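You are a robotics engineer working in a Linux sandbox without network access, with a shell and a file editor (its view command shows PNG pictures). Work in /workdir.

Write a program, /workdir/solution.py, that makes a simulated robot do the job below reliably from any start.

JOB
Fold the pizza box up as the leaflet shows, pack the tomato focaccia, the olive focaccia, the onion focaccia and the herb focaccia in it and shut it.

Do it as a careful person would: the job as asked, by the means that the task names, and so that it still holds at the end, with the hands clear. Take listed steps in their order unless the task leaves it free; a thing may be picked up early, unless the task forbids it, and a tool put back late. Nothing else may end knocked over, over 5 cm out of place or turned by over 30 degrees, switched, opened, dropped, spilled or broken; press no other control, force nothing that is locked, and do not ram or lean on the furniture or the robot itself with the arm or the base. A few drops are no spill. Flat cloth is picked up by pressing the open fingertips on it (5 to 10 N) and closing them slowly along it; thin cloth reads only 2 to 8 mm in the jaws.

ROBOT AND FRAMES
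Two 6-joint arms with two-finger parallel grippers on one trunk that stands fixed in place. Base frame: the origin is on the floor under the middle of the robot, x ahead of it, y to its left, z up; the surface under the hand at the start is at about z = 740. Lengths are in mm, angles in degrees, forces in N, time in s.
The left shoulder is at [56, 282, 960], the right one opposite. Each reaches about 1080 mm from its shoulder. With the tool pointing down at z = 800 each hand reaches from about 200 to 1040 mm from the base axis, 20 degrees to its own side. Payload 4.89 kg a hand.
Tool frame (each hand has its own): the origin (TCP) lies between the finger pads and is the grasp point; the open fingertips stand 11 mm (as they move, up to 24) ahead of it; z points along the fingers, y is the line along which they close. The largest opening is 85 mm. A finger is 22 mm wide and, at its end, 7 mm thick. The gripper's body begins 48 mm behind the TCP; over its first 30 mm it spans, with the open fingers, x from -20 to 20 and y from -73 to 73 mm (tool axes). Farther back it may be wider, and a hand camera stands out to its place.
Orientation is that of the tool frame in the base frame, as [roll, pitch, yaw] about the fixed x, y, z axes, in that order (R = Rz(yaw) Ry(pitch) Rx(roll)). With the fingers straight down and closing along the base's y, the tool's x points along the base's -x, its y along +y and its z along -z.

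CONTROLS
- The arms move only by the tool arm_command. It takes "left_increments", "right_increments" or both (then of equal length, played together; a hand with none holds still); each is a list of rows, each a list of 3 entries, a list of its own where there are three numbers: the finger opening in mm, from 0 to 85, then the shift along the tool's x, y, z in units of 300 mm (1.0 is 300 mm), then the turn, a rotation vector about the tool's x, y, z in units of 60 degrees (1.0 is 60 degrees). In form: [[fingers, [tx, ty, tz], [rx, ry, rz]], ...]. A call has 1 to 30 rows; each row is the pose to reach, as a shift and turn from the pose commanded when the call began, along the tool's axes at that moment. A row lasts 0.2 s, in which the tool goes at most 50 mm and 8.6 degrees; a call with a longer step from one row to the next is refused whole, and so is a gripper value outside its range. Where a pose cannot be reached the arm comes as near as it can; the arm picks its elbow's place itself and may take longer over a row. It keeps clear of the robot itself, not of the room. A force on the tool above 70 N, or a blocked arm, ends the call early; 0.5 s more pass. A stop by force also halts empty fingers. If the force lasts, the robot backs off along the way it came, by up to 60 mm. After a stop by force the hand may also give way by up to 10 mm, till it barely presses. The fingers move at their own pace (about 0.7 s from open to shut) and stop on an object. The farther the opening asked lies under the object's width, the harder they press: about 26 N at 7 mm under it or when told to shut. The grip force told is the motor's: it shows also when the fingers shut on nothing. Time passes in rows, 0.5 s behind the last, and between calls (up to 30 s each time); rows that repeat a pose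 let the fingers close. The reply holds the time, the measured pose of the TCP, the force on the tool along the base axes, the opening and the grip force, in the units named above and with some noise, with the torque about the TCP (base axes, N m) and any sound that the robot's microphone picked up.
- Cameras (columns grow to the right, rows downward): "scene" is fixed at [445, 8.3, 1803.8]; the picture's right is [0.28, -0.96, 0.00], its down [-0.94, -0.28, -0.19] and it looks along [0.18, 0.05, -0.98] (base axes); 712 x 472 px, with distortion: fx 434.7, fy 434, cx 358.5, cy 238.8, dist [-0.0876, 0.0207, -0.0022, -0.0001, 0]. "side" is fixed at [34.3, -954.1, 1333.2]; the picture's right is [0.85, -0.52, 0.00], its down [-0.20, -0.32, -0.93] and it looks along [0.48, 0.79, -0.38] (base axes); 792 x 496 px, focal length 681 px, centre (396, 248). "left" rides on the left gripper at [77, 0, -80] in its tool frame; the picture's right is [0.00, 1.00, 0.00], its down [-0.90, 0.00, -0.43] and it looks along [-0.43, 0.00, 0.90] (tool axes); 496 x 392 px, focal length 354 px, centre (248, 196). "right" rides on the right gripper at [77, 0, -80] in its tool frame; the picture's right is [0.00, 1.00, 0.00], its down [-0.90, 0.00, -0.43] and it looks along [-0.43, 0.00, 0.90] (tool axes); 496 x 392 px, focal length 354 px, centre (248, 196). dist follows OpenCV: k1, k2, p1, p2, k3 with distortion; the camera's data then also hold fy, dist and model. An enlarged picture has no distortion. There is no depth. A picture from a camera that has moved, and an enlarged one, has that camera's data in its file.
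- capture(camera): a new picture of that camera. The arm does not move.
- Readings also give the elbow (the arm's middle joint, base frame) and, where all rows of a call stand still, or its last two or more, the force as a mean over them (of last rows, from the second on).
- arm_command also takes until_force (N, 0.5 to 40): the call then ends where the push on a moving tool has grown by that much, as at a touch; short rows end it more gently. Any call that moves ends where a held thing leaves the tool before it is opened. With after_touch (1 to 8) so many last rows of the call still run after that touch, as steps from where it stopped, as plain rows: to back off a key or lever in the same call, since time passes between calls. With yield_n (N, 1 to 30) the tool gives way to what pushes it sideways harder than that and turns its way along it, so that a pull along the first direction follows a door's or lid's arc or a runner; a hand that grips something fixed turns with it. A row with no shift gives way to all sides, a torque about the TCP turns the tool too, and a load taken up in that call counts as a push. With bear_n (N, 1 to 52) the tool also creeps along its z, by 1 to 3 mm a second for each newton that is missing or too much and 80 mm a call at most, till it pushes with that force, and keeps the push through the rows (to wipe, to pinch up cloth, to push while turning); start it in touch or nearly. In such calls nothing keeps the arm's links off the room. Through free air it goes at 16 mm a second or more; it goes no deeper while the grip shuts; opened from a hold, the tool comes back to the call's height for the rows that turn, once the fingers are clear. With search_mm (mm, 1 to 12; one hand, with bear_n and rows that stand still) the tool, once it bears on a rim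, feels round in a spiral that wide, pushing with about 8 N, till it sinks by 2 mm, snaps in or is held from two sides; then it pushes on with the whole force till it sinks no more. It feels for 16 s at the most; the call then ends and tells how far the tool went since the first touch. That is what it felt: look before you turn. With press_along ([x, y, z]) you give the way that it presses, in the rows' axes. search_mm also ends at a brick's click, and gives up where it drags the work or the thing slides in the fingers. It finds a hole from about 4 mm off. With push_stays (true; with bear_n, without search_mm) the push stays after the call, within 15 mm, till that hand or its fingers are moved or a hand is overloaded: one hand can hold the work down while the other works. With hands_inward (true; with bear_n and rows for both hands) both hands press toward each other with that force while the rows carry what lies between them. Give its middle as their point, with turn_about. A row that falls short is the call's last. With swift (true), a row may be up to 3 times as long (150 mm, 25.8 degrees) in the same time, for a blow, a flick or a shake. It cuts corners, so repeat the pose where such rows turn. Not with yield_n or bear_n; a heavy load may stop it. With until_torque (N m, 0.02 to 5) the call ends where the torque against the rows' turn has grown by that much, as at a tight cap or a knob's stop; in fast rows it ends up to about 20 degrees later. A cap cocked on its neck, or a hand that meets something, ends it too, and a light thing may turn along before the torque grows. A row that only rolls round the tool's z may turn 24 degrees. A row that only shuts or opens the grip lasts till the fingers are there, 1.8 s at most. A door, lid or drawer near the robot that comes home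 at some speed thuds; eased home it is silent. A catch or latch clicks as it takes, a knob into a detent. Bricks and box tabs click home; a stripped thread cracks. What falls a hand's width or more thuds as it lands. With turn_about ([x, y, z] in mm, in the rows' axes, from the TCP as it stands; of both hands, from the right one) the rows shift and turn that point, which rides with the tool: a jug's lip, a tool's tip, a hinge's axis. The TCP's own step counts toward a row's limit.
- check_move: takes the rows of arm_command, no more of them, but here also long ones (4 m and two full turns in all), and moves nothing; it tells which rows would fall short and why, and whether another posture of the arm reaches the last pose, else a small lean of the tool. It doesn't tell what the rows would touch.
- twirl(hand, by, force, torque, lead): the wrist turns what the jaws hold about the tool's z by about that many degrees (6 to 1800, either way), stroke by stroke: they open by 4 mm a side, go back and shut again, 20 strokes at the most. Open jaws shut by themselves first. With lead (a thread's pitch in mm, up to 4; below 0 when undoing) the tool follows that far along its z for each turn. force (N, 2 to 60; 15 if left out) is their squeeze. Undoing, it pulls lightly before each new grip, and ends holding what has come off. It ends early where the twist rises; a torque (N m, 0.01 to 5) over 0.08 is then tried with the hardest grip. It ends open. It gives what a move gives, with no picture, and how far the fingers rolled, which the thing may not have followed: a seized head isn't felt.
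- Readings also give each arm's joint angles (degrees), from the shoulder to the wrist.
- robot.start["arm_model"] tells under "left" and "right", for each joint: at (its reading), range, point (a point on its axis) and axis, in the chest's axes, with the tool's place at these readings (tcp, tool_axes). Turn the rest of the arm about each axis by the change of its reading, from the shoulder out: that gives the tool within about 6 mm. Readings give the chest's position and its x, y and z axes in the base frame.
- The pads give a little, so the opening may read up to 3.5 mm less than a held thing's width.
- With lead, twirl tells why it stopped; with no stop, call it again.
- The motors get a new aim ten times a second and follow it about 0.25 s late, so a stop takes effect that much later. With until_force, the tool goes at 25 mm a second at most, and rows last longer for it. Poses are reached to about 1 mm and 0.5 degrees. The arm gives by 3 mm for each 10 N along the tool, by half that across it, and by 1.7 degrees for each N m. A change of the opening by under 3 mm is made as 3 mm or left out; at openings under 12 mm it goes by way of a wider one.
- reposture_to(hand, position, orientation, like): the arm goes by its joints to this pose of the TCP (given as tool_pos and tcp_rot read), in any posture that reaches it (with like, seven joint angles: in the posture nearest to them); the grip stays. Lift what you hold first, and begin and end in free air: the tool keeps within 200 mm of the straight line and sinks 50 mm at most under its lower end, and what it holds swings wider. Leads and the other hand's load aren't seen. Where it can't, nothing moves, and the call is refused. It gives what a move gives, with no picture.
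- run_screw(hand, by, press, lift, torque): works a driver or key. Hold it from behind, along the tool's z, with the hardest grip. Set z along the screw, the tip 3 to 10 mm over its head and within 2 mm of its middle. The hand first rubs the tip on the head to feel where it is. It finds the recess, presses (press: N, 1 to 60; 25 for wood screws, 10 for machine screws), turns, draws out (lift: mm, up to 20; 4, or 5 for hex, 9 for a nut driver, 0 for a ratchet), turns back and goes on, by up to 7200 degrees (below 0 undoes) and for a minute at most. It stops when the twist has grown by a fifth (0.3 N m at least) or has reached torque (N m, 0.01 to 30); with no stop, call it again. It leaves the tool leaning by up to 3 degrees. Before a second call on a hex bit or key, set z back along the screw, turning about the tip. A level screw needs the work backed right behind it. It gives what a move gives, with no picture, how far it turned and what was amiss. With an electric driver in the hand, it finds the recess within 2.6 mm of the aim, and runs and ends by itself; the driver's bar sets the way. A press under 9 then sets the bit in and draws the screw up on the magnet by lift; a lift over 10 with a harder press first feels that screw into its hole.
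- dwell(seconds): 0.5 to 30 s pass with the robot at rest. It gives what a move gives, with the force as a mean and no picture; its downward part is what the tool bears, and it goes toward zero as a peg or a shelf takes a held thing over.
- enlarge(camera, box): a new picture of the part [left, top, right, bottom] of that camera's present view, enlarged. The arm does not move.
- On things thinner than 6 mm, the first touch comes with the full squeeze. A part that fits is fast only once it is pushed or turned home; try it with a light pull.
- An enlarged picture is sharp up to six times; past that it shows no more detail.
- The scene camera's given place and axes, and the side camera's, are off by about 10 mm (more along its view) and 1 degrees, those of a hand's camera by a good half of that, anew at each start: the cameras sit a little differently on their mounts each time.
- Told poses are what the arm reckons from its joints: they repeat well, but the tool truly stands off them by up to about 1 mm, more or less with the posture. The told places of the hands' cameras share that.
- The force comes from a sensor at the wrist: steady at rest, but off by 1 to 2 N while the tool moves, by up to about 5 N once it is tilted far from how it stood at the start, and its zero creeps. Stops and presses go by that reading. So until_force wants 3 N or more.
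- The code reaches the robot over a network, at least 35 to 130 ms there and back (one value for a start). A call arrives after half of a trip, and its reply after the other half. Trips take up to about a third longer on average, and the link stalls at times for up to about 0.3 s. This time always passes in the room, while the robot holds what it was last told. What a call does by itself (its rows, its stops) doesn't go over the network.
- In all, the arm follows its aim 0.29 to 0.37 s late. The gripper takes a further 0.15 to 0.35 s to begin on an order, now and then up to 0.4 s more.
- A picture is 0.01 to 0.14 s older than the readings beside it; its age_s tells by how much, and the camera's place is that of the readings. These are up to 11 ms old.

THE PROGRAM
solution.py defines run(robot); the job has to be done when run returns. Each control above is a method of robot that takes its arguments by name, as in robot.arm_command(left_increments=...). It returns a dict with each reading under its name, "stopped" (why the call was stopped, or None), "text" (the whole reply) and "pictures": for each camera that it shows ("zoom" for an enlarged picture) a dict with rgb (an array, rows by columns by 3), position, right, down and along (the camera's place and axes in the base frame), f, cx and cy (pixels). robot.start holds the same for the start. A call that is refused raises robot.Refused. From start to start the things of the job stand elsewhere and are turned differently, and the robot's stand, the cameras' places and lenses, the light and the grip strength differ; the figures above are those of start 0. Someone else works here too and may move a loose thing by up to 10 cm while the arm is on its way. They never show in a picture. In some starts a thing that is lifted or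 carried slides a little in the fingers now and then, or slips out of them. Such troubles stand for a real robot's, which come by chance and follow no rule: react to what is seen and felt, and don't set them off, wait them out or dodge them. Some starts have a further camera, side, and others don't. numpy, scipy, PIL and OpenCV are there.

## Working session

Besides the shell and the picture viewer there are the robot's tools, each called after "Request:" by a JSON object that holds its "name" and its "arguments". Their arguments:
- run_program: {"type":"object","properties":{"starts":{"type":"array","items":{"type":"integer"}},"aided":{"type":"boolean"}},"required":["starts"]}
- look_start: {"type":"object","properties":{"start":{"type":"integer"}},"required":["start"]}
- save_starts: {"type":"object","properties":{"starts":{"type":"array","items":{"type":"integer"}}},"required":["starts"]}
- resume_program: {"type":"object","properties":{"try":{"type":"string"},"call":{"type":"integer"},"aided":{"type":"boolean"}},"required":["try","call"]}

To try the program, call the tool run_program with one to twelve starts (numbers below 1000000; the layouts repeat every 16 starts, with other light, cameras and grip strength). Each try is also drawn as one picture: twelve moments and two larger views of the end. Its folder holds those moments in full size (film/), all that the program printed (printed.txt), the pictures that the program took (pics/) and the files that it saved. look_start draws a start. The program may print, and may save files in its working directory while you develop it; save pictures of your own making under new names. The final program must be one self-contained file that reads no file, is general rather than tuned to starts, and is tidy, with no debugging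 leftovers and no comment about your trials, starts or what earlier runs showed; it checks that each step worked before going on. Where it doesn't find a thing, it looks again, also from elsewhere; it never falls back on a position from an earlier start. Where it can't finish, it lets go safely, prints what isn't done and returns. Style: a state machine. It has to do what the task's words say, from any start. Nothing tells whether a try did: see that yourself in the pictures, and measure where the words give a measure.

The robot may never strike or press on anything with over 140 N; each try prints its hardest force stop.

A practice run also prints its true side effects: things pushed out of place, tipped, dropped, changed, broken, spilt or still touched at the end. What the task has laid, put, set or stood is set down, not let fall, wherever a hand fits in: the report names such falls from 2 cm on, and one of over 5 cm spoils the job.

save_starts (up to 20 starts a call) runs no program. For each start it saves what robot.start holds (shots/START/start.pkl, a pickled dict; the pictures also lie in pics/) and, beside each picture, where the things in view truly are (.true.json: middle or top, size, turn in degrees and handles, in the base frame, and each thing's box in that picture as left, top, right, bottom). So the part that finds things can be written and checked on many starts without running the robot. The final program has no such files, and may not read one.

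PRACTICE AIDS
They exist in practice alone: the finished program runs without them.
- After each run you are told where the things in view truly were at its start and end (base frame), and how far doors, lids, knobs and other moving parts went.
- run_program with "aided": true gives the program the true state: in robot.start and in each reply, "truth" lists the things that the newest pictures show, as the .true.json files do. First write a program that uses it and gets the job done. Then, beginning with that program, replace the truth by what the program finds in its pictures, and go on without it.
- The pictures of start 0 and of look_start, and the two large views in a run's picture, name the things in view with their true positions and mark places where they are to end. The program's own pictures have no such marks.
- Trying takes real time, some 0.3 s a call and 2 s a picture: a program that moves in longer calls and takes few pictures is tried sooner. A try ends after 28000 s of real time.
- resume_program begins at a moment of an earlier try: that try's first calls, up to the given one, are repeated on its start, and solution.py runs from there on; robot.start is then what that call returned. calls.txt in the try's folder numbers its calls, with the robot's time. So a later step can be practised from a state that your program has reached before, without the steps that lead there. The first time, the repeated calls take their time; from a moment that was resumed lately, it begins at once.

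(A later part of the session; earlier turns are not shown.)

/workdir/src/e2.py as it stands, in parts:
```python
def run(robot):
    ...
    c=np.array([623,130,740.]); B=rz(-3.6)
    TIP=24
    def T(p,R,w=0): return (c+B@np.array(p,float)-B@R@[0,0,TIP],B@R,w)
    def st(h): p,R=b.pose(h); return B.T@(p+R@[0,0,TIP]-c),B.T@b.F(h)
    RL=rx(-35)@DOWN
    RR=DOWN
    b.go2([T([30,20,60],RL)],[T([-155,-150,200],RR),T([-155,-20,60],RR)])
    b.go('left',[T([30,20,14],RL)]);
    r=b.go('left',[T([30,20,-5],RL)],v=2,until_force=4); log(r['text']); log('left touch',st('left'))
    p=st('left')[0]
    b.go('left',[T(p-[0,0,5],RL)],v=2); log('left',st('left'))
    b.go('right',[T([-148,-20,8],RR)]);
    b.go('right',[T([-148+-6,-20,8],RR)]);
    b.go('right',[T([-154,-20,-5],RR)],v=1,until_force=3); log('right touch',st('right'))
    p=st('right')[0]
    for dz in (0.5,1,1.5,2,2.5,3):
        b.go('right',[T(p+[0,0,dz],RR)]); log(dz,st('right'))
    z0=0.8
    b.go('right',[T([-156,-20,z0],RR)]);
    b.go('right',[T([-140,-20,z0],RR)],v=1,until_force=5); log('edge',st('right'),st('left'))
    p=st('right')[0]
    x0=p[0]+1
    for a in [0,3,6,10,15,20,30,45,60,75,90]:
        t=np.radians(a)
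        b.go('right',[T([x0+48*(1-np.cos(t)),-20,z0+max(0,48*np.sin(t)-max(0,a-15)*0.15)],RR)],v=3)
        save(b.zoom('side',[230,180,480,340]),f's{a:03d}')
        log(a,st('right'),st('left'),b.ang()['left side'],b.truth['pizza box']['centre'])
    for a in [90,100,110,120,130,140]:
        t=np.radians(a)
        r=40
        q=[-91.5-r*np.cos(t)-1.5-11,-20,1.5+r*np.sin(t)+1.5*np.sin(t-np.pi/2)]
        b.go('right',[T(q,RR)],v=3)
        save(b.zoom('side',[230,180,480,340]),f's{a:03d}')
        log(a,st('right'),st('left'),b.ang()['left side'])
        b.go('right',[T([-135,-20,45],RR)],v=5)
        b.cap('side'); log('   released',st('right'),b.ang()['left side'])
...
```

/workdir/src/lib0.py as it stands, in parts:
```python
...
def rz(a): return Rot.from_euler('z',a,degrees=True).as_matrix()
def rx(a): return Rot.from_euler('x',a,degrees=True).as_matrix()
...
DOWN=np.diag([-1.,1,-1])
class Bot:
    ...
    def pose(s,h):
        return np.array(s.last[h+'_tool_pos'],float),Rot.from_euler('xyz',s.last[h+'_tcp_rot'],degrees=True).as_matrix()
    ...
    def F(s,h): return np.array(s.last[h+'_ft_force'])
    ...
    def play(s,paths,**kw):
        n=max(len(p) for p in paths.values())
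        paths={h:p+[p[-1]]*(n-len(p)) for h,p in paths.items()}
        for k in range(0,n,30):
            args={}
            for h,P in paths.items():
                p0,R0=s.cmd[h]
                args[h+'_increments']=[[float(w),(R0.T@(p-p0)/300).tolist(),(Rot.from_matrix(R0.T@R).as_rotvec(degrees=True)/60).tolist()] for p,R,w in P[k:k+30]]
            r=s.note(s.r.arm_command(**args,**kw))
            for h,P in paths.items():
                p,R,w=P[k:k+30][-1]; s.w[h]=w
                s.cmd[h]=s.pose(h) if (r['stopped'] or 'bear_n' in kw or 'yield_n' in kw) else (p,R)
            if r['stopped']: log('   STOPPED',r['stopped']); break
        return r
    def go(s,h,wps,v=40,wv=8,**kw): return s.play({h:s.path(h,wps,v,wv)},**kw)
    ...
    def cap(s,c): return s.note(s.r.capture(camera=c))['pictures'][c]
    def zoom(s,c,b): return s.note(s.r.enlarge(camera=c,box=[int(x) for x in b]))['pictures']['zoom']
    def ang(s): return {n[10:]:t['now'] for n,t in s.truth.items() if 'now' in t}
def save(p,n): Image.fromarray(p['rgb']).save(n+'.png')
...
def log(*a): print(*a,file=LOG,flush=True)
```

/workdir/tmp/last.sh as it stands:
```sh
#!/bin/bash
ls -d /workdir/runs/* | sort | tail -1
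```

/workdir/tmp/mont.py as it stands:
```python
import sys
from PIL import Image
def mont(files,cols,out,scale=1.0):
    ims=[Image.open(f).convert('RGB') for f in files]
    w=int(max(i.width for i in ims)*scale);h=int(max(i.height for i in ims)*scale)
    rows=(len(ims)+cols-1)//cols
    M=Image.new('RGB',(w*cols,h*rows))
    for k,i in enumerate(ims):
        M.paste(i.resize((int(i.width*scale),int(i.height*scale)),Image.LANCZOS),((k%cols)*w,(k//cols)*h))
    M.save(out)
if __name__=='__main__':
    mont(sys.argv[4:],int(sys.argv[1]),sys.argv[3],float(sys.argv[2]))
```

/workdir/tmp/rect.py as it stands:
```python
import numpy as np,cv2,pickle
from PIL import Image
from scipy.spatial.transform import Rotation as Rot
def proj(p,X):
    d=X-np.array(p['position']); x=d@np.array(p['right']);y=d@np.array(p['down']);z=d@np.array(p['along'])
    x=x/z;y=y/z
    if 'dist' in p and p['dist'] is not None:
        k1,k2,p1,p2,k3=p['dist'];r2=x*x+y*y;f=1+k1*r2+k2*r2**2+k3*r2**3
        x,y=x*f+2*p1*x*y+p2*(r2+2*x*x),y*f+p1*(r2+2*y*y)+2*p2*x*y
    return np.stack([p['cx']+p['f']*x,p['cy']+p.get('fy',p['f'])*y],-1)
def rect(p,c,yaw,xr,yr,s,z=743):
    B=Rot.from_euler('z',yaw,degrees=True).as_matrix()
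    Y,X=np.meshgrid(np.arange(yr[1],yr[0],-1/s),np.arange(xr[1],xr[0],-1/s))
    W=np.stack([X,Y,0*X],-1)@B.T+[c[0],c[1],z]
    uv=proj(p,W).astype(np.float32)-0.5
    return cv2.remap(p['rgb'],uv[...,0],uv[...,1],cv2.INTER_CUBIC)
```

Request:
{"name": "run_program", "arguments": {"starts": [0], "aided": true}}

```text
start 0: the program ran to its end; ended at 106 s after 63 calls; force stops 0; side effects: pizza carton is still touched; picture: runs/005_start0/film.png
truly, at the start (base frame, mm): pizza box middle [623.0, 130.0, 741.0], turned -4.0 degrees; tomato focaccia middle [816.0, -169.0, 760.0], turned 113.0 degrees; pizza box inside top [624.0, 132.0, 743.0], turned -4.0 degrees; olive focaccia middle [744.0, -205.0, 760.0], turned 107.0 degrees; onion focaccia middle [666.0, -225.0, 760.0], turned 113.0 degrees; herb focaccia middle [594.0, -261.0, 760.0], turned 107.0 degrees; pizza box right back ear middle [746.0, 243.0, 741.0], turned to 0.0 degrees (shut 90.0, open 0.0); pizza box back wall middle [631.0, 251.0, 741.0], turned to -0.0 degrees (shut 90.0, open 0.0); pizza box right lid wing middle [744.0, 362.0, 741.0], turned to 0.0 degrees (shut 90.0, open 0.0); pizza box lid middle [638.0, 366.0, 741.0], turned to 0.0 degrees (shut 90.0, open 0.0); pizza box right side middle [739.0, 123.0, 741.0], turned to 0.0 degrees (shut 90.0, open 0.0); pizza box left back ear middle [516.0, 257.0, 741.0], turned to 0.0 degrees (shut 90.0, open 0.0); pizza box left lid wing middle [533.0, 376.0, 741.0], turned to 0.0 degrees (shut 90.0, open 0.0); pizza box lid flap middle [645.0, 477.0, 741.0], turned to 0.0 degrees (shut 90.0, open 0.0); pizza box left side middle [508.0, 137.0, 741.0], turned to 0.0 degrees (shut 90.0, open 0.0); pizza box right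 front ear middle [731.0, 1.0, 741.0], turned to -0.0 degrees (shut 90.0, open 0.0)
truly, at the end (base frame, mm): pizza box middle [632.0, 130.0, 742.0], turned -2.0 degrees; tomato focaccia middle [816.0, -169.0, 760.0], turned 113.0 degrees; pizza box inside top [632.0, 131.0, 743.0], turned -2.0 degrees; olive focaccia middle [744.0, -205.0, 760.0], turned 107.0 degrees; onion focaccia middle [666.0, -225.0, 760.0], turned 113.0 degrees; herb focaccia middle [594.0, -261.0, 760.0], turned 107.0 degrees; pizza box left side middle [517.0, 134.0, 741.0], turned to -0.0 degrees (shut 90.0, open 0.0); pizza box back wall middle [636.0, 250.0, 741.0], turned to -0.0 degrees (shut 90.0, open 0.0); pizza box right side middle [748.0, 126.0, 742.0], turned to 0.0 degrees (shut 90.0, open 0.0); pizza box right back ear middle [752.0, 246.0, 742.0], turned to 0.0 degrees (shut 90.0, open 0.0); pizza box left front ear middle [513.0, 11.0, 742.0], turned to 0.0 degrees (shut 90.0, open 0.0); pizza box left back ear middle [521.0, 254.0, 742.0], turned to 0.0 degrees (shut 90.0, open 0.0); pizza box front wall middle [628.0, 9.0, 741.0], turned to -0.0 degrees (shut 90.0, open 0.0); pizza box right front ear middle [744.0, 3.0, 742.0], turned to -0.0 degrees (shut 90.0, open 0.0); pizza box wall top middle [627.0, -18.0, 741.0], turned to -0.0 degrees (shut 90.0, open 0.0); pizza box lid middle [640.0, 366.0, 741.0], turned to 0.0 degrees (shut 90.0, open 0.0)
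truly, parts that move: pizza box right back ear turns from 90 (shut) to 0 (open) degrees: 0 at the start, 0 to 0 on the way, 0 at the end; pizza box back wall turns from 90 (shut) to 0 (open) degrees: -0 at the start, -0 to -0 on the way, -0 at the end; pizza box right lid wing turns from 90 (shut) to 0 (open) degrees: 0 at the start, 0 to 0 on the way, 0 at the end; pizza box lid turns from 90 (shut) to 0 (open) degrees: 0 at the start, 0 to 0 on the way, 0 at the end; pizza box right side turns from 90 (shut) to 0 (open) degrees: 0 at the start, 0 to 0 on the way, 0 at the end; pizza box left back ear turns from 90 (shut) to 0 (open) degrees: 0 at the start, 0 to 0 on the way, 0 at the end; pizza box left lid wing turns from 90 (shut) to 0 (open) degrees: 0 at the start, 0 to 0 on the way, 0 at the end; pizza box lid flap turns from 90 (shut) to 0 (open) degrees: 0 at the start, 0 to 0 on the way, 0 at the end
```

```bash
cd /workdir; D=$(tmp/last.sh); sed 's/array//g' $D/log.txt | grep -v -E "joint|elbow|chest"
```

```text
   STOPPED stopped in row 7 (left hand): the force on the tool changed by as much as was asked; the commanded pose now lies on the row's line, as far along as the tool got
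t: 7.4
left_tool_pos: [655.2, 162.2, 764.8]
left_tcp_rot: [-145.0, -0.1, 176.4]
left_ft_force: [1.9, 0.1, 3.0]
left_ft_torque: [0.09, 0.18, -0.12]
left_width: 0.0
left_gripper_force: 20.9
right_tool_pos: [468.2, 120.2, 824.0]
right_tcp_rot: [-179.8, 0.0, 176.6]
right_ft_force: [-0.3, -0.8, 0.0]
right_ft_torque: [0.11, -0.03, 0.01]
right_width: 0.0
right_gripper_force: 14.9
stopped in row 7 (left hand): the force on the tool changed by as much as was asked; the commanded pose now lies on the row's line, as far along as the tool got
left touch (([30.1, 20.4,  5.1]), ([1.9, 0.2, 3. ]))
left (([30.2, 20.3,  4. ]), ([-1. , -0.1, 13.2]))
   STOPPED stopped in row 11 (right hand): the force on the tool changed by as much as was asked; the commanded pose now lies on the row's line, as far along as the tool got
right touch (([-152.9,  -19.4,   -0.4]), ([ 0.1, -0.2,  0.7]))
0.5 (([-153. ,  -19.4,   -0.4]), ([-0.2, -0.3,  0.2]))
1 (([-152.8,  -19.4,    0.8]), ([-0.3, -0.4,  0. ]))
1.5 (([-152.8,  -19.4,    0.9]), ([-0.1, -0.5,  0. ]))
2 (([-153.1,  -19.3,    1.7]), ([-0.3, -0.3, -0.1]))
2.5 (([-153. ,  -19.3,    1.8]), ([-0.4, -0.1, -0.4]))
3 (([-153. ,  -19.3,    2.7]), ([-0.3, -0.1, -0.2]))
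   STOPPED stopped in row 17 (right hand): the force on the tool changed by as much as was asked; the commanded pose now lies on the row's line, as far along as the tool got
edge (([-140.9,  -21.1,    0.6]), ([-0.2, -0.4, -0.1])) (([30.3, 20.9,  5.1]), ([2. , 0.6, 2.1]))
0 (([-140.7,  -19.3,    0.9]), ([-0.6, -0.2,  0.2])) (([30.5, 20.9,  5.1]), ([1.8, 0.7, 1.6])) -0.0 [632.0, 130.0, 742.0]
3 (([-140.6,  -19.4,    3.7]), ([-0.2, -0. , -0.2])) (([30.5, 20.8,  5.1]), ([1.6, 0.4, 1.7])) -0.0 [632.0, 130.0, 742.0]
6 (([-140.8,  -19.5,    5.7]), ([-0.3,  0.1, -0.7])) (([30.5, 20.8,  5.1]), ([1.8, 0.8, 1.8])) -0.0 [632.0, 130.0, 742.0]
10 (([-139.5,  -19.1,    9.3]), ([-0.3, -0.4, -0.7])) (([30.5, 20.8,  5.2]), ([1.6, 0.8, 1.9])) -0.0 [632.0, 130.0, 742.0]
15 (([-138.4,  -19.6,   12.9]), ([ 0.1,  0.1, -0.7])) (([30.5, 20.8,  5.1]), ([1.5, 0.6, 1.7])) -0.0 [632.0, 130.0, 742.0]
20 (([-137.9,  -19.5,   16.6]), ([-0.1, -0.8, -0.9])) (([30.5, 20.8,  5.2]), ([1.8, 0.7, 1.6])) -0.0 [632.0, 130.0, 742.0]
30 (([-134.6,  -19.1,   22.8]), ([-0.1, -0.2, -0.8])) (([30.5, 20.9,  5.1]), ([1.8, 0.8, 1.8])) -0.0 [632.0, 130.0, 742.0]
45 (([-126.5,  -19.4,   30.2]), ([-0.4, -0.3, -0.4])) (([30.5, 20.8,  5.1]), ([1.8, 0.8, 1.8])) -0.0 [632.0, 130.0, 742.0]
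60 (([-116.4,  -19. ,   35.7]), ([-0.6,  0.1,  0. ])) (([30.5, 20.9,  5.1]), ([1.9, 0.8, 1.6])) -0.0 [632.0, 130.0, 742.0]
75 (([-105.2,  -19.2,   38.4]), ([-0.6,  0.1, -0.4])) (([30.5, 20.8,  5.2]), ([1.6, 0.7, 1.8])) -0.0 [632.0, 130.0, 742.0]
90 (([-92.7, -19.5,  37.8]), ([-0.5, -0. ,  0. ])) (([30.5, 20.8,  5.2]), ([1.4, 0.9, 2.2])) -0.0 [632.0, 130.0, 742.0]
90 (([-104.9,  -19.3,   41.8]), ([-0.1, -0.1, -0.7])) (([30.5, 20.9,  5.1]), ([1.9, 0.5, 2.1])) -0.0
   released (([-135.6,  -19.5,   45. ]), ([ 0.5, -0.3, -0.4])) -0.0
100 (([-98.1, -19.8,  41.4]), ([-0.8, -0.2, -0.3])) (([30.5, 20.9,  5.2]), ([1.5, 0.4, 1.4])) -0.0
   released (([-136.2,  -19.5,   45. ]), ([-0.1, -0.2, -0.4])) -0.0
110 (([-90.8, -19.3,  39.8]), ([-0.8, -0.3, -0.2])) (([30.5, 20.9,  5.1]), ([1.9, 0.5, 1.9])) -0.0
   released (([-135.8,  -19.5,   45.5]), ([ 0.1, -0.1, -0.8])) -0.0
120 (([-84.4, -20.1,  37.3]), ([-0.3, -0.1, -0.5])) (([30.5, 20.9,  5.1]), ([1.9, 0.7, 2.2])) -0.0
   released (([-135.4,  -19.9,   45.4]), ([ 0.2, -0.2, -0.6])) -0.0
130 (([-79.3, -19.7,  32.7]), ([-0.4, -0.2, -0.2])) (([30.5, 20.9,  5.1]), ([1.7, 0.7, 1.9])) -0.0
   released (([-135.7,  -19.7,   45.4]), ([ 0.2,  0.1, -0.3])) -0.0
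140 (([-74.1, -19.6,  29. ]), ([-0.6, -0.3, -0.1])) (([30.5, 20.9,  5.2]), ([1.7, 0.7, 2.1])) -0.0
   released (([-135.6,  -19.3,   45.5]), ([ 0.1, -0.1, -0.2])) -0.0
   later {'right back ear': 0.0, 'back wall': -0.0, 'right lid wing': 0.0, 'lid': 0.0, 'right side': 0.0, 'left back ear': 0.0, 'left lid wing': 0.0, 'lid flap': 0.0, 'left side': -0.0, 'right front ear': -0.0, 'left front ear': 0.0, 'front wall': -0.0, 'wall top': -0.0, 'inner wall': -0.0}
```

```bash
cd /workdir; python3 - <<'EOF'
s=open('src/e2.py').read()
a=s.index("    r=b.go('left',[T([30,20,-5]"); e=s.index("    b.go('right',[T([-148,-20,8]")
s=s[:a]+"""    b.go('left',[T([30,20,7],RL)]);
    r=b.play({'left':[(*b.cmd['left'],0)]*8},bear_n=25,push_stays=True,press_along=(b.cmd['left'][1].T@[0,0,-1]).tolist()); log(r['text'].split('\\n')[-1],st('left'))
"""+s[e:]
s=s.replace("for dz in (0.5,1,1.5,2,2.5,3):","for dz in ():")
s=s.replace("log('right touch',st('right'))","log('right touch',st('right'),st('left'))")
open('src/e2.py','w').write(s)
s=open('src/lib0.py').read()
s=s.replace("log('   STOPPED',r['stopped'])","log('   STOPPED',r['stopped'][:75])")
open('src/lib0.py','w').write(s)
EOF
cat src/lib0.py src/e2.py > solution.py
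```

```text
(no output)
```

Request:
{"name": "run_program", "arguments": {"starts": [0], "aided": true}}

```text
start 0: the program ran to its end; ended at 99 s after 57 calls; force stops 0; side effects: pizza carton is still touched; picture: runs/006_start0/film.png
truly, at the start (base frame, mm): pizza box middle [623.0, 130.0, 741.0], turned -4.0 degrees; tomato focaccia middle [816.0, -169.0, 760.0], turned 113.0 degrees; pizza box inside top [624.0, 132.0, 743.0], turned -4.0 degrees; olive focaccia middle [744.0, -205.0, 760.0], turned 107.0 degrees; onion focaccia middle [666.0, -225.0, 760.0], turned 113.0 degrees; herb focaccia middle [594.0, -261.0, 760.0], turned 107.0 degrees; pizza box right back ear middle [746.0, 243.0, 741.0], turned to 0.0 degrees (shut 90.0, open 0.0); pizza box back wall middle [631.0, 251.0, 741.0], turned to -0.0 degrees (shut 90.0, open 0.0); pizza box right lid wing middle [744.0, 362.0, 741.0], turned to 0.0 degrees (shut 90.0, open 0.0); pizza box lid middle [638.0, 366.0, 741.0], turned to 0.0 degrees (shut 90.0, open 0.0); pizza box right side middle [739.0, 123.0, 741.0], turned to 0.0 degrees (shut 90.0, open 0.0); pizza box left back ear middle [516.0, 257.0, 741.0], turned to 0.0 degrees (shut 90.0, open 0.0); pizza box left lid wing middle [533.0, 376.0, 741.0], turned to 0.0 degrees (shut 90.0, open 0.0); pizza box lid flap middle [645.0, 477.0, 741.0], turned to 0.0 degrees (shut 90.0, open 0.0); pizza box left side middle [508.0, 137.0, 741.0], turned to 0.0 degrees (shut 90.0, open 0.0); pizza box right front ear middle [731.0, 1.0, 741.0], turned to -0.0 degrees (shut 90.0, open 0.0)
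truly, at the end (base frame, mm): pizza box middle [625.0, 130.0, 741.0], turned -4.0 degrees; tomato focaccia middle [816.0, -169.0, 760.0], turned 113.0 degrees; pizza box inside top [625.0, 132.0, 743.0], turned -4.0 degrees; olive focaccia middle [744.0, -205.0, 760.0], turned 107.0 degrees; onion focaccia middle [666.0, -225.0, 760.0], turned 113.0 degrees; herb focaccia middle [594.0, -261.0, 760.0], turned 107.0 degrees; pizza box left side middle [510.0, 138.0, 742.0], turned to 1.0 degrees (shut 90.0, open 0.0); pizza box back wall middle [633.0, 251.0, 741.0], turned to 0.0 degrees (shut 90.0, open 0.0); pizza box right side middle [740.0, 123.0, 742.0], turned to 0.0 degrees (shut 90.0, open 0.0); pizza box left front ear middle [502.0, 16.0, 742.0], turned to 0.0 degrees (shut 90.0, open 0.0); pizza box right back ear middle [748.0, 243.0, 742.0], turned to 0.0 degrees (shut 90.0, open 0.0); pizza box left back ear middle [518.0, 258.0, 742.0], turned to 0.0 degrees (shut 90.0, open 0.0); pizza box front wall middle [617.0, 10.0, 742.0], turned to 0.0 degrees (shut 90.0, open 0.0); pizza box right front ear middle [732.0, 1.0, 742.0], turned to 0.0 degrees (shut 90.0, open 0.0); pizza box wall top middle [615.0, -17.0, 742.0], turned to -0.0 degrees (shut 90.0, open 0.0); pizza box lid middle [640.0, 366.0, 741.0], turned to -0.0 degrees (shut 90.0, open 0.0)
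truly, parts that move: pizza box right back ear turns from 90 (shut) to 0 (open) degrees: 0 at the start, 0 to 0 on the way, 0 at the end; pizza box back wall turns from 90 (shut) to 0 (open) degrees: -0 at the start, -0 to -0 on the way, 0 at the end; pizza box right lid wing turns from 90 (shut) to 0 (open) degrees: 0 at the start, 0 to 0 on the way, 0 at the end; pizza box lid turns from 90 (shut) to 0 (open) degrees: 0 at the start, 0 to 0 on the way, -0 at the end; pizza box right side turns from 90 (shut) to 0 (open) degrees: 0 at the start, 0 to 0 on the way, 0 at the end; pizza box left back ear turns from 90 (shut) to 0 (open) degrees: 0 at the start, 0 to 0 on the way, 0 at the end; pizza box left lid wing turns from 90 (shut) to 0 (open) degrees: 0 at the start, 0 to 0 on the way, 0 at the end; pizza box lid flap turns from 90 (shut) to 0 (open) degrees: 0 at the start, 0 to 0 on the way, 0 at the end
```

```bash
cd /workdir; cat > tmp/lg.sh <<'EOF'
#!/bin/bash
D=${1:-$(/workdir/tmp/last.sh)}; sed -E 's/array//g; s/np.float64//g; s/[][(),]/ /g; s/ +/ /g' $D/log.txt
EOF
chmod +x tmp/lg.sh; tmp/lg.sh
```

```text
chest axes: 1.0 0.0 0.0006 0.0 1.0 0.0001 -0.0006 -0.0001 1.0 29.8 20.3 4. -4.3 0. 24.7 
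right touch -153.7 -19.8 -4.5 -0.1 -0.1 0. 30. 20.4 4. -3.5 -0.3 24.5 
 STOPPED stopped in row 11 right hand : the force on the tool changed by as much as
edge -149.9 -19.6 1.4 -0.7 0.1 -0.5 30.5 20.7 3.9 -2.2 0.2 24. 
0 -149.1 -20. 0.6 -2.3 0.4 -0.3 30.6 20.7 3.9 -1.6 0.1 23.9 0.0 624.0 130.0 741.0 
3 -149.1 -20. 2.8 -2.9 -0.4 -0.5 30.6 20.7 3.9 -1.6 0.2 23.8 0.9 624.0 130.0 741.0 
6 -148.4 -19.8 5.2 -0.4 -0.1 -0.5 30.6 20.7 3.9 -1.8 0.2 24. 1.0 624.0 130.0 741.0 
10 -147.5 -20.4 8.8 -0.5 -0.2 -0.1 30.7 20.7 3.9 -1.8 0.1 24.1 1.0 624.0 130.0 741.0 
15 -146.4 -19.9 13. 0.4 -0.1 -0.6 30.7 20.7 3.9 -1.5 0. 24.2 1.0 624.0 130.0 741.0 
20 -145.3 -20.5 16.4 0.1 -0.3 -0.2 30.7 20.7 3.9 -1.5 0.3 24.1 1.0 624.0 130.0 741.0 
30 -141.8 -20.1 22.2 -0.3 -0.2 -0.7 30.8 20.7 3.9 -1.3 0.2 23.6 1.0 624.0 130.0 741.0 
45 -134.7 -19.9 29.6 -0.6 -0.3 -0.7 30.8 20.7 3.9 -1.4 0.1 23.9 1.0 624.0 130.0 741.0 
60 -124.1 -20. 35.5 -0.5 0.2 -0.6 30.8 20.7 3.9 -1. 0.1 24. 1.0 624.0 130.0 741.0 
75 -113.2 -20.3 38.4 0. -0.4 -0.4 30.9 20.7 3.9 -0.9 -0.1 24.3 1.0 625.0 130.0 741.0 
90 -100.7 -20.1 37.7 -0.3 -0.2 -0.2 30.9 20.7 3.9 -1.3 0.1 23.9 1.0 625.0 130.0 741.0 
90 -103.6 -20. 41.4 0. -0.5 -0.6 30.9 20.7 3.9 -1. -0.2 23.9 1.0
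 released -134.7 -19.9 44.8 0.2 0. -0.4 1.0
100 -97.3 -19.9 41.3 -0.4 -0.1 -0.4 31. 20.7 3.9 -0.6 -0.2 23.7 1.0
 released -134.9 -20.1 44.8 0.5 -0.4 0. 1.0
110 -90.1 -20. 39.7 -0.6 -0.3 -0.6 31.1 20.5 4. -0.6 0.3 23.7 1.0
 released -134.5 -20.3 45.3 0.2 0.3 -0.6 1.0
120 -83.1 -20.1 36.8 -1. -0.3 -0.1 31.2 20.5 4. -0.5 0.3 24. 1.0
 released -134.4 -19.9 45.2 0.1 -0.1 -0.6 1.0
130 -77.9 -20.5 33.1 -0.4 -0. 0.2 31.3 20.6 4. -0.1 0.3 23.6 1.0
 released -135. -20.3 44.9 0.1 0. -0.7 1.0
140 -72.8 -19.8 28.8 -0.6 -0. -0.4 31.4 20.6 4. 0.2 0.4 23.9 1.0
 released -134.6 -20.6 44.5 0.2 -0.3 -0.5 1.0
 later {'right back ear': 0.0 'back wall': 0.0 'right lid wing': 0.0 'lid': -0.0 'right side': 0.0 'left back ear': 0.0 'left lid wing': 0.0 'lid flap': 0.0 'left side': 1.0 'right front ear': 0.0 'left front ear': 0.0 'front wall': 0.0 'wall top': -0.0 'inner wall': -0.0}
```

```bash
cd /workdir; python3 - <<'EOF'
s=open('src/e2.py').read()
a=s.index("    b.go('right',[T([-148+-6"); e=s.index("    for a in [90,100")
s=s[:a]+"""    z0=0.8
    b.go('right',[T([-156,-20,8],RR),T([-156,-20,z0],RR)]);
    b.go('right',[T([-140,-20,z0],RR)],v=1,until_force=5); log('edge',st('right'),st('left'))
    p=st('right')[0]
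    for d in (3,5,7):
      x0=p[0]+d
      b.go('right',[T([-156,-20,8],RR),T([-156,-20,z0],RR)]);
      for a in [0,3,6,10,15,20,30,45,60,75,90]:
        t=np.radians(a)
        b.go('right',[T([x0+48*(1-np.cos(t))-d*min(1,a/45),-20,z0+max(0,48*np.sin(t)-max(0,a-15)*0.15)],RR)],v=2)
        save(b.zoom('side',[230,180,480,340]),f's{a:03d}')
        log(d,a,st('right'),st('left'),b.ang()['left side'],b.truth['pizza box']['centre'])
        if a>=15 and b.ang()['left side']<a/2: break
      else: break
"""+s[e:]
open('src/e2.py','w').write(s)
EOF
cat src/lib0.py src/e2.py > solution.py
```

```text
(no output)
```

Request:
{"name": "run_program", "arguments": {"starts": [0], "aided": true}}

```text
start 0: the program ran to its end; ended at 109 s after 66 calls; force stops 0; side effects: pizza carton is still touched; picture: runs/007_start0/film.png
truly, at the start (base frame, mm): pizza box middle [623.0, 130.0, 741.0], turned -4.0 degrees; tomato focaccia middle [816.0, -169.0, 760.0], turned 113.0 degrees; pizza box inside top [624.0, 132.0, 743.0], turned -4.0 degrees; olive focaccia middle [744.0, -205.0, 760.0], turned 107.0 degrees; onion focaccia middle [666.0, -225.0, 760.0], turned 113.0 degrees; herb focaccia middle [594.0, -261.0, 760.0], turned 107.0 degrees; pizza box right back ear middle [746.0, 243.0, 741.0], turned to 0.0 degrees (shut 90.0, open 0.0); pizza box back wall middle [631.0, 251.0, 741.0], turned to -0.0 degrees (shut 90.0, open 0.0); pizza box right lid wing middle [744.0, 362.0, 741.0], turned to 0.0 degrees (shut 90.0, open 0.0); pizza box lid middle [638.0, 366.0, 741.0], turned to 0.0 degrees (shut 90.0, open 0.0); pizza box right side middle [739.0, 123.0, 741.0], turned to 0.0 degrees (shut 90.0, open 0.0); pizza box left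 back ear middle [516.0, 257.0, 741.0], turned to 0.0 degrees (shut 90.0, open 0.0); pizza box left lid wing middle [533.0, 376.0, 741.0], turned to 0.0 degrees (shut 90.0, open 0.0); pizza box lid flap middle [645.0, 477.0, 741.0], turned to 0.0 degrees (shut 90.0, open 0.0); pizza box left side middle [508.0, 137.0, 741.0], turned to 0.0 degrees (shut 90.0, open 0.0); pizza box right front ear middle [731.0, 1.0, 741.0], turned to -0.0 degrees (shut 90.0, open 0.0)
truly, at the end (base frame, mm): pizza box middle [627.0, 130.0, 741.0], turned -3.0 degrees; tomato focaccia middle [816.0, -169.0, 760.0], turned 113.0 degrees; pizza box inside top [627.0, 132.0, 743.0], turned -3.0 degrees; olive focaccia middle [744.0, -205.0, 760.0], turned 107.0 degrees; onion focaccia middle [666.0, -225.0, 760.0], turned 113.0 degrees; herb focaccia middle [594.0, -261.0, 760.0], turned 107.0 degrees; pizza box left side middle [511.0, 136.0, 742.0], turned to 0.5 degrees (shut 90.0, open 0.0); pizza box back wall middle [633.0, 251.0, 741.0], turned to 0.0 degrees (shut 90.0, open 0.0); pizza box right side middle [742.0, 124.0, 742.0], turned to 0.0 degrees (shut 90.0, open 0.0); pizza box right back ear middle [748.0, 244.0, 742.0], turned to 0.0 degrees (shut 90.0, open 0.0); pizza box left front ear middle [505.0, 14.0, 742.0], turned to 0.0 degrees (shut 90.0, open 0.0); pizza box left back ear middle [518.0, 256.0, 742.0], turned to 0.0 degrees (shut 90.0, open 0.0); pizza box front wall middle [621.0, 9.0, 742.0], turned to 0.0 degrees (shut 90.0, open 0.0); pizza box right front ear middle [736.0, 2.0, 742.0], turned to 0.0 degrees (shut 90.0, open 0.0); pizza box wall top middle [619.0, -18.0, 742.0], turned to -0.0 degrees (shut 90.0, open 0.0); pizza box lid middle [639.0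, 366.0, 741.0], turned to -0.0 degrees (shut 90.0, open 0.0)
truly, parts that move: pizza box right back ear turns from 90 (shut) to 0 (open) degrees: 0 at the start, 0 to 0 on the way, 0 at the end; pizza box back wall turns from 90 (shut) to 0 (open) degrees: -0 at the start, -0 to -0 on the way, 0 at the end; pizza box right lid wing turns from 90 (shut) to 0 (open) degrees: 0 at the start, 0 to 0 on the way, 0 at the end; pizza box lid turns from 90 (shut) to 0 (open) degrees: 0 at the start, 0 to 0 on the way, -0 at the end; pizza box right side turns from 90 (shut) to 0 (open) degrees: 0 at the start, 0 to 0 on the way, 0 at the end; pizza box left back ear turns from 90 (shut) to 0 (open) degrees: 0 at the start, 0 to 0 on the way, 0 at the end; pizza box left lid wing turns from 90 (shut) to 0 (open) degrees: 0 at the start, 0 to 0 on the way, 0 at the end; pizza box lid flap turns from 90 (shut) to 0 (open) degrees: 0 at the start, 0 to 0 on the way, 0 at the end
```

```bash
cd /workdir; tmp/lg.sh
```

```text
chest axes: 1.0 0.0 0.0006 0.0 1.0 0.0001 -0.0006 -0.0001 1.0 29.8 20.3 4. -4.3 0. 24.7 
 STOPPED stopped in row 11 right hand : the force on the tool changed by as much as
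edge -149.8 -19.8 1.4 0.2 0.1 0.2 30.6 20.7 4. -2.4 0.6 23.9 
3 0 -148.8 -19.7 0.7 -6.4 -0.1 1.5 30.8 20.7 4. -1.5 0.4 23.3 -0.0 624.0 130.0 741.0 
3 3 -148.7 -19.9 2. -4.5 1.2 -1.3 30.9 20.7 4. -1.1 0.3 23.6 1.8 625.0 130.0 741.0 
3 6 -146.2 -20.4 5.5 -0. 0.2 -0.5 31.1 20.7 4. -1.2 0.2 23.8 1.3 625.0 130.0 741.0 
3 10 -146.7 -20.3 8.8 0. -0.5 -0.4 31.1 20.7 4. -1. 0.1 23.4 1.3 625.0 130.0 741.0 
3 15 -145.8 -20.1 13. -0.6 -0.2 -0.2 31.1 20.7 4. -0.8 0.2 23.8 1.3 625.0 130.0 741.0 
5 0 -147.4 -19.9 0. -7.9 0.7 0.6 31.8 21.1 4. 0.2 0.6 25.5 0.0 626.0 130.0 741.0 
5 3 -147.1 -20. 1.4 -6.4 0.8 -0.9 32. 21.1 4. 0.6 0.5 25.2 1.8 626.0 130.0 741.0 
5 6 -145.6 -19.8 5. -0.1 -0.2 -0.5 32.1 21.1 4. -0.2 1. 25.8 1.2 626.0 130.0 741.0 
5 10 -145.1 -19.7 9.1 -0.1 -0.4 -0.8 32.1 21.1 4. 0.7 0.5 25.6 1.2 626.0 130.0 741.0 
5 15 -144.6 -19.4 13.2 0. 0. -0.6 32.1 21.1 4. 0.6 0.3 25.7 1.2 626.0 130.0 741.0 
7 0 -146.6 -20.2 0. -9.2 -0.8 0.6 32.4 21.1 4.1 1.5 0.8 25. 0.3 627.0 130.0 741.0 
7 3 -146.3 -20.2 1.8 -9.2 -0.3 -1.1 32.6 21.1 4.1 2.4 0.5 24.8 2.3 627.0 130.0 741.0 
7 6 -146. -20.2 3.9 -6.8 1.3 -2.5 32.7 21.1 4.1 2.5 0.6 24.7 5.2 627.0 130.0 741.0 
7 10 -143.1 -19.5 8.4 -0.5 -0.2 -0.7 32.8 21.1 4.1 3.6 0.9 23.9 0.5 627.0 130.0 741.0 
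7 15 -143. -19.5 12.9 -0.2 -0.2 -0.7 32.8 21.1 4.1 2.9 1.2 24.8 0.5 627.0 130.0 741.0 
90 -103.8 -19.7 41.4 0.1 -0.3 -0.5 32.7 21.1 4.1 3.2 1.4 25.1 0.5
 released -134.3 -19.6 44.8 0.4 -0.4 -0.4 0.5
100 -97.1 -20. 41. -0.6 -0.2 -0.1 32.7 21.1 4.1 2.7 1. 24.9 0.5
 released -134.8 -20. 44.7 0. -0.4 0.1 0.5
110 -90.3 -19.4 39.9 -0.6 0.1 -0.5 32.7 21.1 4.1 2.6 1.1 24.8 0.5
 released -134.7 -19.7 44.9 0.4 -0.1 -0.1 0.5
120 -83.7 -20. 36.8 -0.3 -0.4 -0.3 32.6 21.1 4.1 2.8 1.1 25. 0.5
 released -135. -20. 44.9 0.5 -0.3 -0.4 0.5
130 -78.1 -20.1 33. -0.5 -0.1 -0.2 32.6 21.1 4.1 2.8 1.1 25.2 0.5
 released -134.5 -19.7 45.3 0.3 -0.5 -0.2 0.5
140 -73. -19.4 28.8 -0.2 -0.2 0. 32.6 21.1 4.1 2.5 1.3 25.3 0.5
 released -135.1 -20.1 44.7 0. -0.5 -0.5 0.5
 later {'right back ear': 0.0 'back wall': 0.0 'right lid wing': 0.0 'lid': -0.0 'right side': 0.0 'left back ear': 0.0 'left lid wing': 0.0 'lid flap': 0.0 'left side': 0.5 'right front ear': 0.0 'left front ear': 0.0 'front wall': 0.0 'wall top': -0.0 'inner wall': -0.0}
```

```bash
cd /workdir; python3 - <<'EOF'
s=open('src/e2.py').read()
s=s.replace("bear_n=25","bear_n=40")
a=s.index("    p=st('right')[0]\n    for d"); e=s.index("    for a in [90,100")
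s=s[:a]+"""    for d in (6,9,12):
      p=st('right')[0]
      x0=p[0]+d
      W=[T([x0,-20,z0],RR)]
      for a in [0,3,6,10,15,20,30]:
        t=np.radians(a)
        W.append(T([x0+48*(1-np.cos(t))-d*min(1,a/60),-20,z0+max(0,48*np.sin(t)-max(0,a-15)*0.15)],RR))
      b.go('right',W,v=4)
      log(st('right'),st('left'))
      save(b.zoom('side',[230,180,480,340]),f'd{d:03d}')
      log(d,a,st('right'),st('left'),b.ang()['left side'],b.truth['pizza box']['centre'])
      if b.ang()['left side']>15: break
      b.go('right',[T([-156,-20,8],RR),T([-156,-20,z0],RR)]);
      b.go('right',[T([-130,-20,z0],RR)],v=1,until_force=5); log('edge',st('right'),st('left'))
    else: return
    for a in [45,60,75,90]:
        t=np.radians(a)
        b.go('right',[T([x0+48*(1-np.cos(t))-d*min(1,a/45),-20,z0+max(0,48*np.sin(t)-max(0,a-15)*0.15)],RR)],v=4)
        save(b.zoom('side',[230,180,480,340]),f's{a:03d}')
        log(d,a,st('right'),st('left'),b.ang()['left side'],b.truth['pizza box']['centre'])
"""+s[e:]
open('src/e2.py','w').write(s)
EOF
cat src/lib0.py src/e2.py > solution.py
```

```text
(no output)
```

Request:
{"name": "run_program", "arguments": {"starts": [0], "aided": true}}

```text
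start 0: the program ran to its end; ended at 96 s after 47 calls; force stops 0; side effects: pizza carton is still touched; picture: runs/008_start0/film.png
truly, at the start (base frame, mm): pizza box middle [623.0, 130.0, 741.0], turned -4.0 degrees; tomato focaccia middle [816.0, -169.0, 760.0], turned 113.0 degrees; pizza box inside top [624.0, 132.0, 743.0], turned -4.0 degrees; olive focaccia middle [744.0, -205.0, 760.0], turned 107.0 degrees; onion focaccia middle [666.0, -225.0, 760.0], turned 113.0 degrees; herb focaccia middle [594.0, -261.0, 760.0], turned 107.0 degrees; pizza box right back ear middle [746.0, 243.0, 741.0], turned to 0.0 degrees (shut 90.0, open 0.0); pizza box back wall middle [631.0, 251.0, 741.0], turned to -0.0 degrees (shut 90.0, open 0.0); pizza box right lid wing middle [744.0, 362.0, 741.0], turned to 0.0 degrees (shut 90.0, open 0.0); pizza box lid middle [638.0, 366.0, 741.0], turned to 0.0 degrees (shut 90.0, open 0.0); pizza box right side middle [739.0, 123.0, 741.0], turned to 0.0 degrees (shut 90.0, open 0.0); pizza box left back ear middle [516.0, 257.0, 741.0], turned to 0.0 degrees (shut 90.0, open 0.0); pizza box left lid wing middle [533.0, 376.0, 741.0], turned to 0.0 degrees (shut 90.0, open 0.0); pizza box lid flap middle [645.0, 477.0, 741.0], turned to 0.0 degrees (shut 90.0, open 0.0); pizza box left side middle [508.0, 137.0, 741.0], turned to 0.0 degrees (shut 90.0, open 0.0); pizza box right front ear middle [731.0, 1.0, 741.0], turned to -0.0 degrees (shut 90.0, open 0.0)
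truly, at the end (base frame, mm): pizza box middle [629.0, 130.0, 741.0], turned -3.0 degrees; tomato focaccia middle [816.0, -169.0, 760.0], turned 113.0 degrees; pizza box inside top [629.0, 132.0, 743.0], turned -3.0 degrees; olive focaccia middle [744.0, -205.0, 760.0], turned 107.0 degrees; onion focaccia middle [666.0, -225.0, 760.0], turned 113.0 degrees; herb focaccia middle [594.0, -261.0, 760.0], turned 107.0 degrees; pizza box left side middle [513.0, 136.0, 745.0], turned to 9.3 degrees (shut 90.0, open 0.0); pizza box back wall middle [634.0, 251.0, 741.0], turned to 0.0 degrees (shut 90.0, open 0.0); pizza box right side middle [744.0, 125.0, 742.0], turned to 0.0 degrees (shut 90.0, open 0.0); pizza box right back ear middle [750.0, 245.0, 742.0], turned to 0.1 degrees (shut 90.0, open 0.0); pizza box left front ear middle [508.0, 14.0, 745.0], turned to 0.0 degrees (shut 90.0, open 0.0); pizza box left back ear middle [519.0, 256.0, 745.0], turned to 0.0 degrees (shut 90.0, open 0.0); pizza box front wall middle [623.0, 10.0, 742.0], turned to 0.1 degrees (shut 90.0, open 0.0); pizza box right front ear middle [738.0, 3.0, 742.0], turned to 0.0 degrees (shut 90.0, open 0.0); pizza box wall top middle [622.0, -18.0, 742.0], turned to -0.0 degrees (shut 90.0, open 0.0); pizza box lid middle [640.0, 366.0, 741.0], turned to -0.0 degrees (shut 90.0, open 0.0)
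truly, parts that move: pizza box right back ear turns from 90 (shut) to 0 (open) degrees: 0 at the start, 0 to 0.1 on the way, 0.1 at the end; pizza box back wall turns from 90 (shut) to 0 (open) degrees: -0 at the start, -0 to -0 on the way, 0 at the end; pizza box right lid wing turns from 90 (shut) to 0 (open) degrees: 0 at the start, 0 to 0 on the way, 0 at the end; pizza box lid turns from 90 (shut) to 0 (open) degrees: 0 at the start, 0 to 0 on the way, -0 at the end; pizza box right side turns from 90 (shut) to 0 (open) degrees: 0 at the start, 0 to 0 on the way, 0 at the end; pizza box left back ear turns from 90 (shut) to 0 (open) degrees: 0 at the start, 0 to 0 on the way, 0 at the end; pizza box left lid wing turns from 90 (shut) to 0 (open) degrees: 0 at the start, 0 to 0 on the way, 0 at the end; pizza box lid flap turns from 90 (shut) to 0 (open) degrees: 0 at the start, 0 to 0 on the way, 0 at the end
```

```bash
cd /workdir; tmp/lg.sh
```

```text
chest axes: 1.0 0.0 0.001 0.0 1.0 0.0002 -0.001 -0.0002 1.0 30.2 20.2 3.8 -8.1 -0.6 39.7 
 STOPPED stopped in row 11 right hand : the force on the tool changed by as much as
edge -149.4 -20.1 1.6 -1.9 0.1 -0.3 30.6 20.3 3.8 -6.9 -0.8 39.6 
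 -139.6 -19.3 21.7 0.1 -0.2 -0.7 31.9 20.8 3.9 -2.3 -0.3 40.2 
6 30 -139.6 -19.3 21.7 0.1 -0.2 -0.7 31.9 20.8 3.9 -2.3 -0.3 40.2 0.6 626.0 130.0 741.0 
 STOPPED stopped in row 12 right hand : the force on the tool changed by as much as
edge -147.6 -19.3 0. -1.7 -0. -0.2 32.1 20.9 3.9 -1.8 -0.1 40. 
 -139.5 -20.4 21. -9.5 -2.4 -2.5 34. 22. 3.9 3.2 1.3 38.3 
9 30 -139.5 -20.4 21. -9.5 -2.4 -2.5 34. 22. 3.9 3.2 1.3 38.3 26.4 629.0 131.0 741.0 
9 45 -133.1 -20.5 30. -0.5 0.4 -0.2 34. 22. 4. 2.8 1.1 38.6 9.3 629.0 131.0 741.0 
9 60 -123.7 -20.1 35.6 -0.1 -0.3 -0.6 34. 22. 4. 2.9 1.4 38.6 9.3 629.0 131.0 741.0 
9 75 -111.7 -19.9 37.7 -0.2 -0.1 -0.2 34. 22. 4. 2.9 1.4 38. 9.3 629.0 131.0 741.0 
9 90 -99.3 -20.4 37.6 -0.2 -0.1 -0.2 34. 22. 4. 2.7 1.1 38.4 9.3 629.0 131.0 741.0 
90 -103.9 -19.9 41.3 -0.1 -0.2 -0.1 33.9 22. 4. 3. 1. 38.1 9.3
 released -134.2 -20. 44.8 0. -0.2 0. 9.3
100 -97.3 -19.9 41.5 -0.7 -0.6 0.2 33.9 22. 4. 2.8 1.5 38.8 9.3
 released -134.3 -20.2 45. 0.1 -0.4 -0.3 9.3
110 -90.6 -19.6 39.5 -0.7 -0.5 0.3 33.9 21.9 4. 2.6 1.3 38.8 9.3
 released -135. -20.6 45. 0.3 -0.5 -0.3 9.3
120 -83.9 -19.8 36.8 -0.5 -0.2 0. 33.8 21.8 4. 2.5 1.2 38.9 9.3
 released -134.4 -19.9 44.8 0.4 -0.4 -0.2 9.3
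130 -78. -19.8 33.3 -0.3 -0. -0.2 33.8 21.8 4. 2.6 1.3 38.7 9.3
 released -135.3 -20.1 45.1 0.5 0.3 -0.5 9.3
140 -73.2 -20. 28.8 -0.4 -0. -0.2 33.7 21.8 4. 2.4 1.4 38.9 9.3
 released -134.8 -20.3 45. 0.2 -0.4 -0.6 9.3
 later {'right back ear': 0.1 'back wall': 0.0 'right lid wing': 0.0 'lid': -0.0 'right side': 0.0 'left back ear': 0.0 'left lid wing': 0.0 'lid flap': 0.0 'left side': 9.3 'right front ear': 0.0 'left front ear': 0.0 'front wall': 0.1 'wall top': -0.0 'inner wall': -0.0}
```

```bash
cd /workdir
cat > src/e3.py <<'EOF'
import pickle
def run(robot):
    b=Bot(robot)
    c=np.array([623,130,740.]); B=rz(-3.6)
    TIP=24
    def T(p,R,w=0): return (c+B@np.array(p,float)-B@R@[0,0,TIP],B@R,w)
    def st(h): p,R=b.pose(h); return B.T@(p+R@[0,0,TIP]-c),B.T@b.F(h)
    P=[]
    # right camera looks horizontally along +y at left gripper
    RR=rx(64.5)@rz(-90)@DOWN
    RR=rx(64.5)@rz(90)@DOWN if (rx(64.5)@rz(90)@DOWN@[-.43,0,.9])[2]>-0.2 else RR
    for Rt in (RR,):
        log(Rt@[-.43,0,.9])
    b.go('left',[([620,200,1000],DOWN,0)])
    b.go('right',[([620,-120,1080],RR,85)])
    log(b.pose('right'))
    for yaw in (0,90):
        for w in (0,48,85):
            b.go('left',[([620,200,1000],rz(yaw)@DOWN,w)]*5)
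            P.append((b.pose('left'),w,b.cap('right')))
    pickle.dump(P,open('P.pkl','wb'))
    b.go('right',[([620,-300,1080],DOWN,0)])
    for w in (0,15,30,48,60,72,85):
        b.go('left',[T([0,40,20],DOWN,w)]*5)
        b.play({'left':[(*b.cmd['left'],w)]*6},bear_n=4)
        log(w,b.last['left_width'],st('left'))
    b.play({'left':[(*b.cmd['left'],w)]*6},bear_n=15)
    p=st('left')[0]
    b.go('left',[T(p+[30,100,0],rz(10)@DOWN,85)],v=8,bear_n=15); log(st('left'))
    b.go('left',[T([0,140,150],DOWN,0)]); b.cap('scene');log(b.truth['pizza box'])
    b.go('left',[T([0,100,60],DOWN,0)])
    b.go('right',[T([0,-200,60],rx(40)@DOWN,0)])
    for y in (-40,0,20,40,60,80):
        p,R,w=T([0,y,60],rx(40)@DOWN,0);p0,R0=b.cmd['right']
        r=robot.check_move(right_increments=[[0,(R0.T@(p-p0)/300).tolist(),[0,0,0]]]);log(y,r['text'],list(r))
EOF
cat src/lib0.py src/e3.py > solution.py
```

```text
(no output)
```

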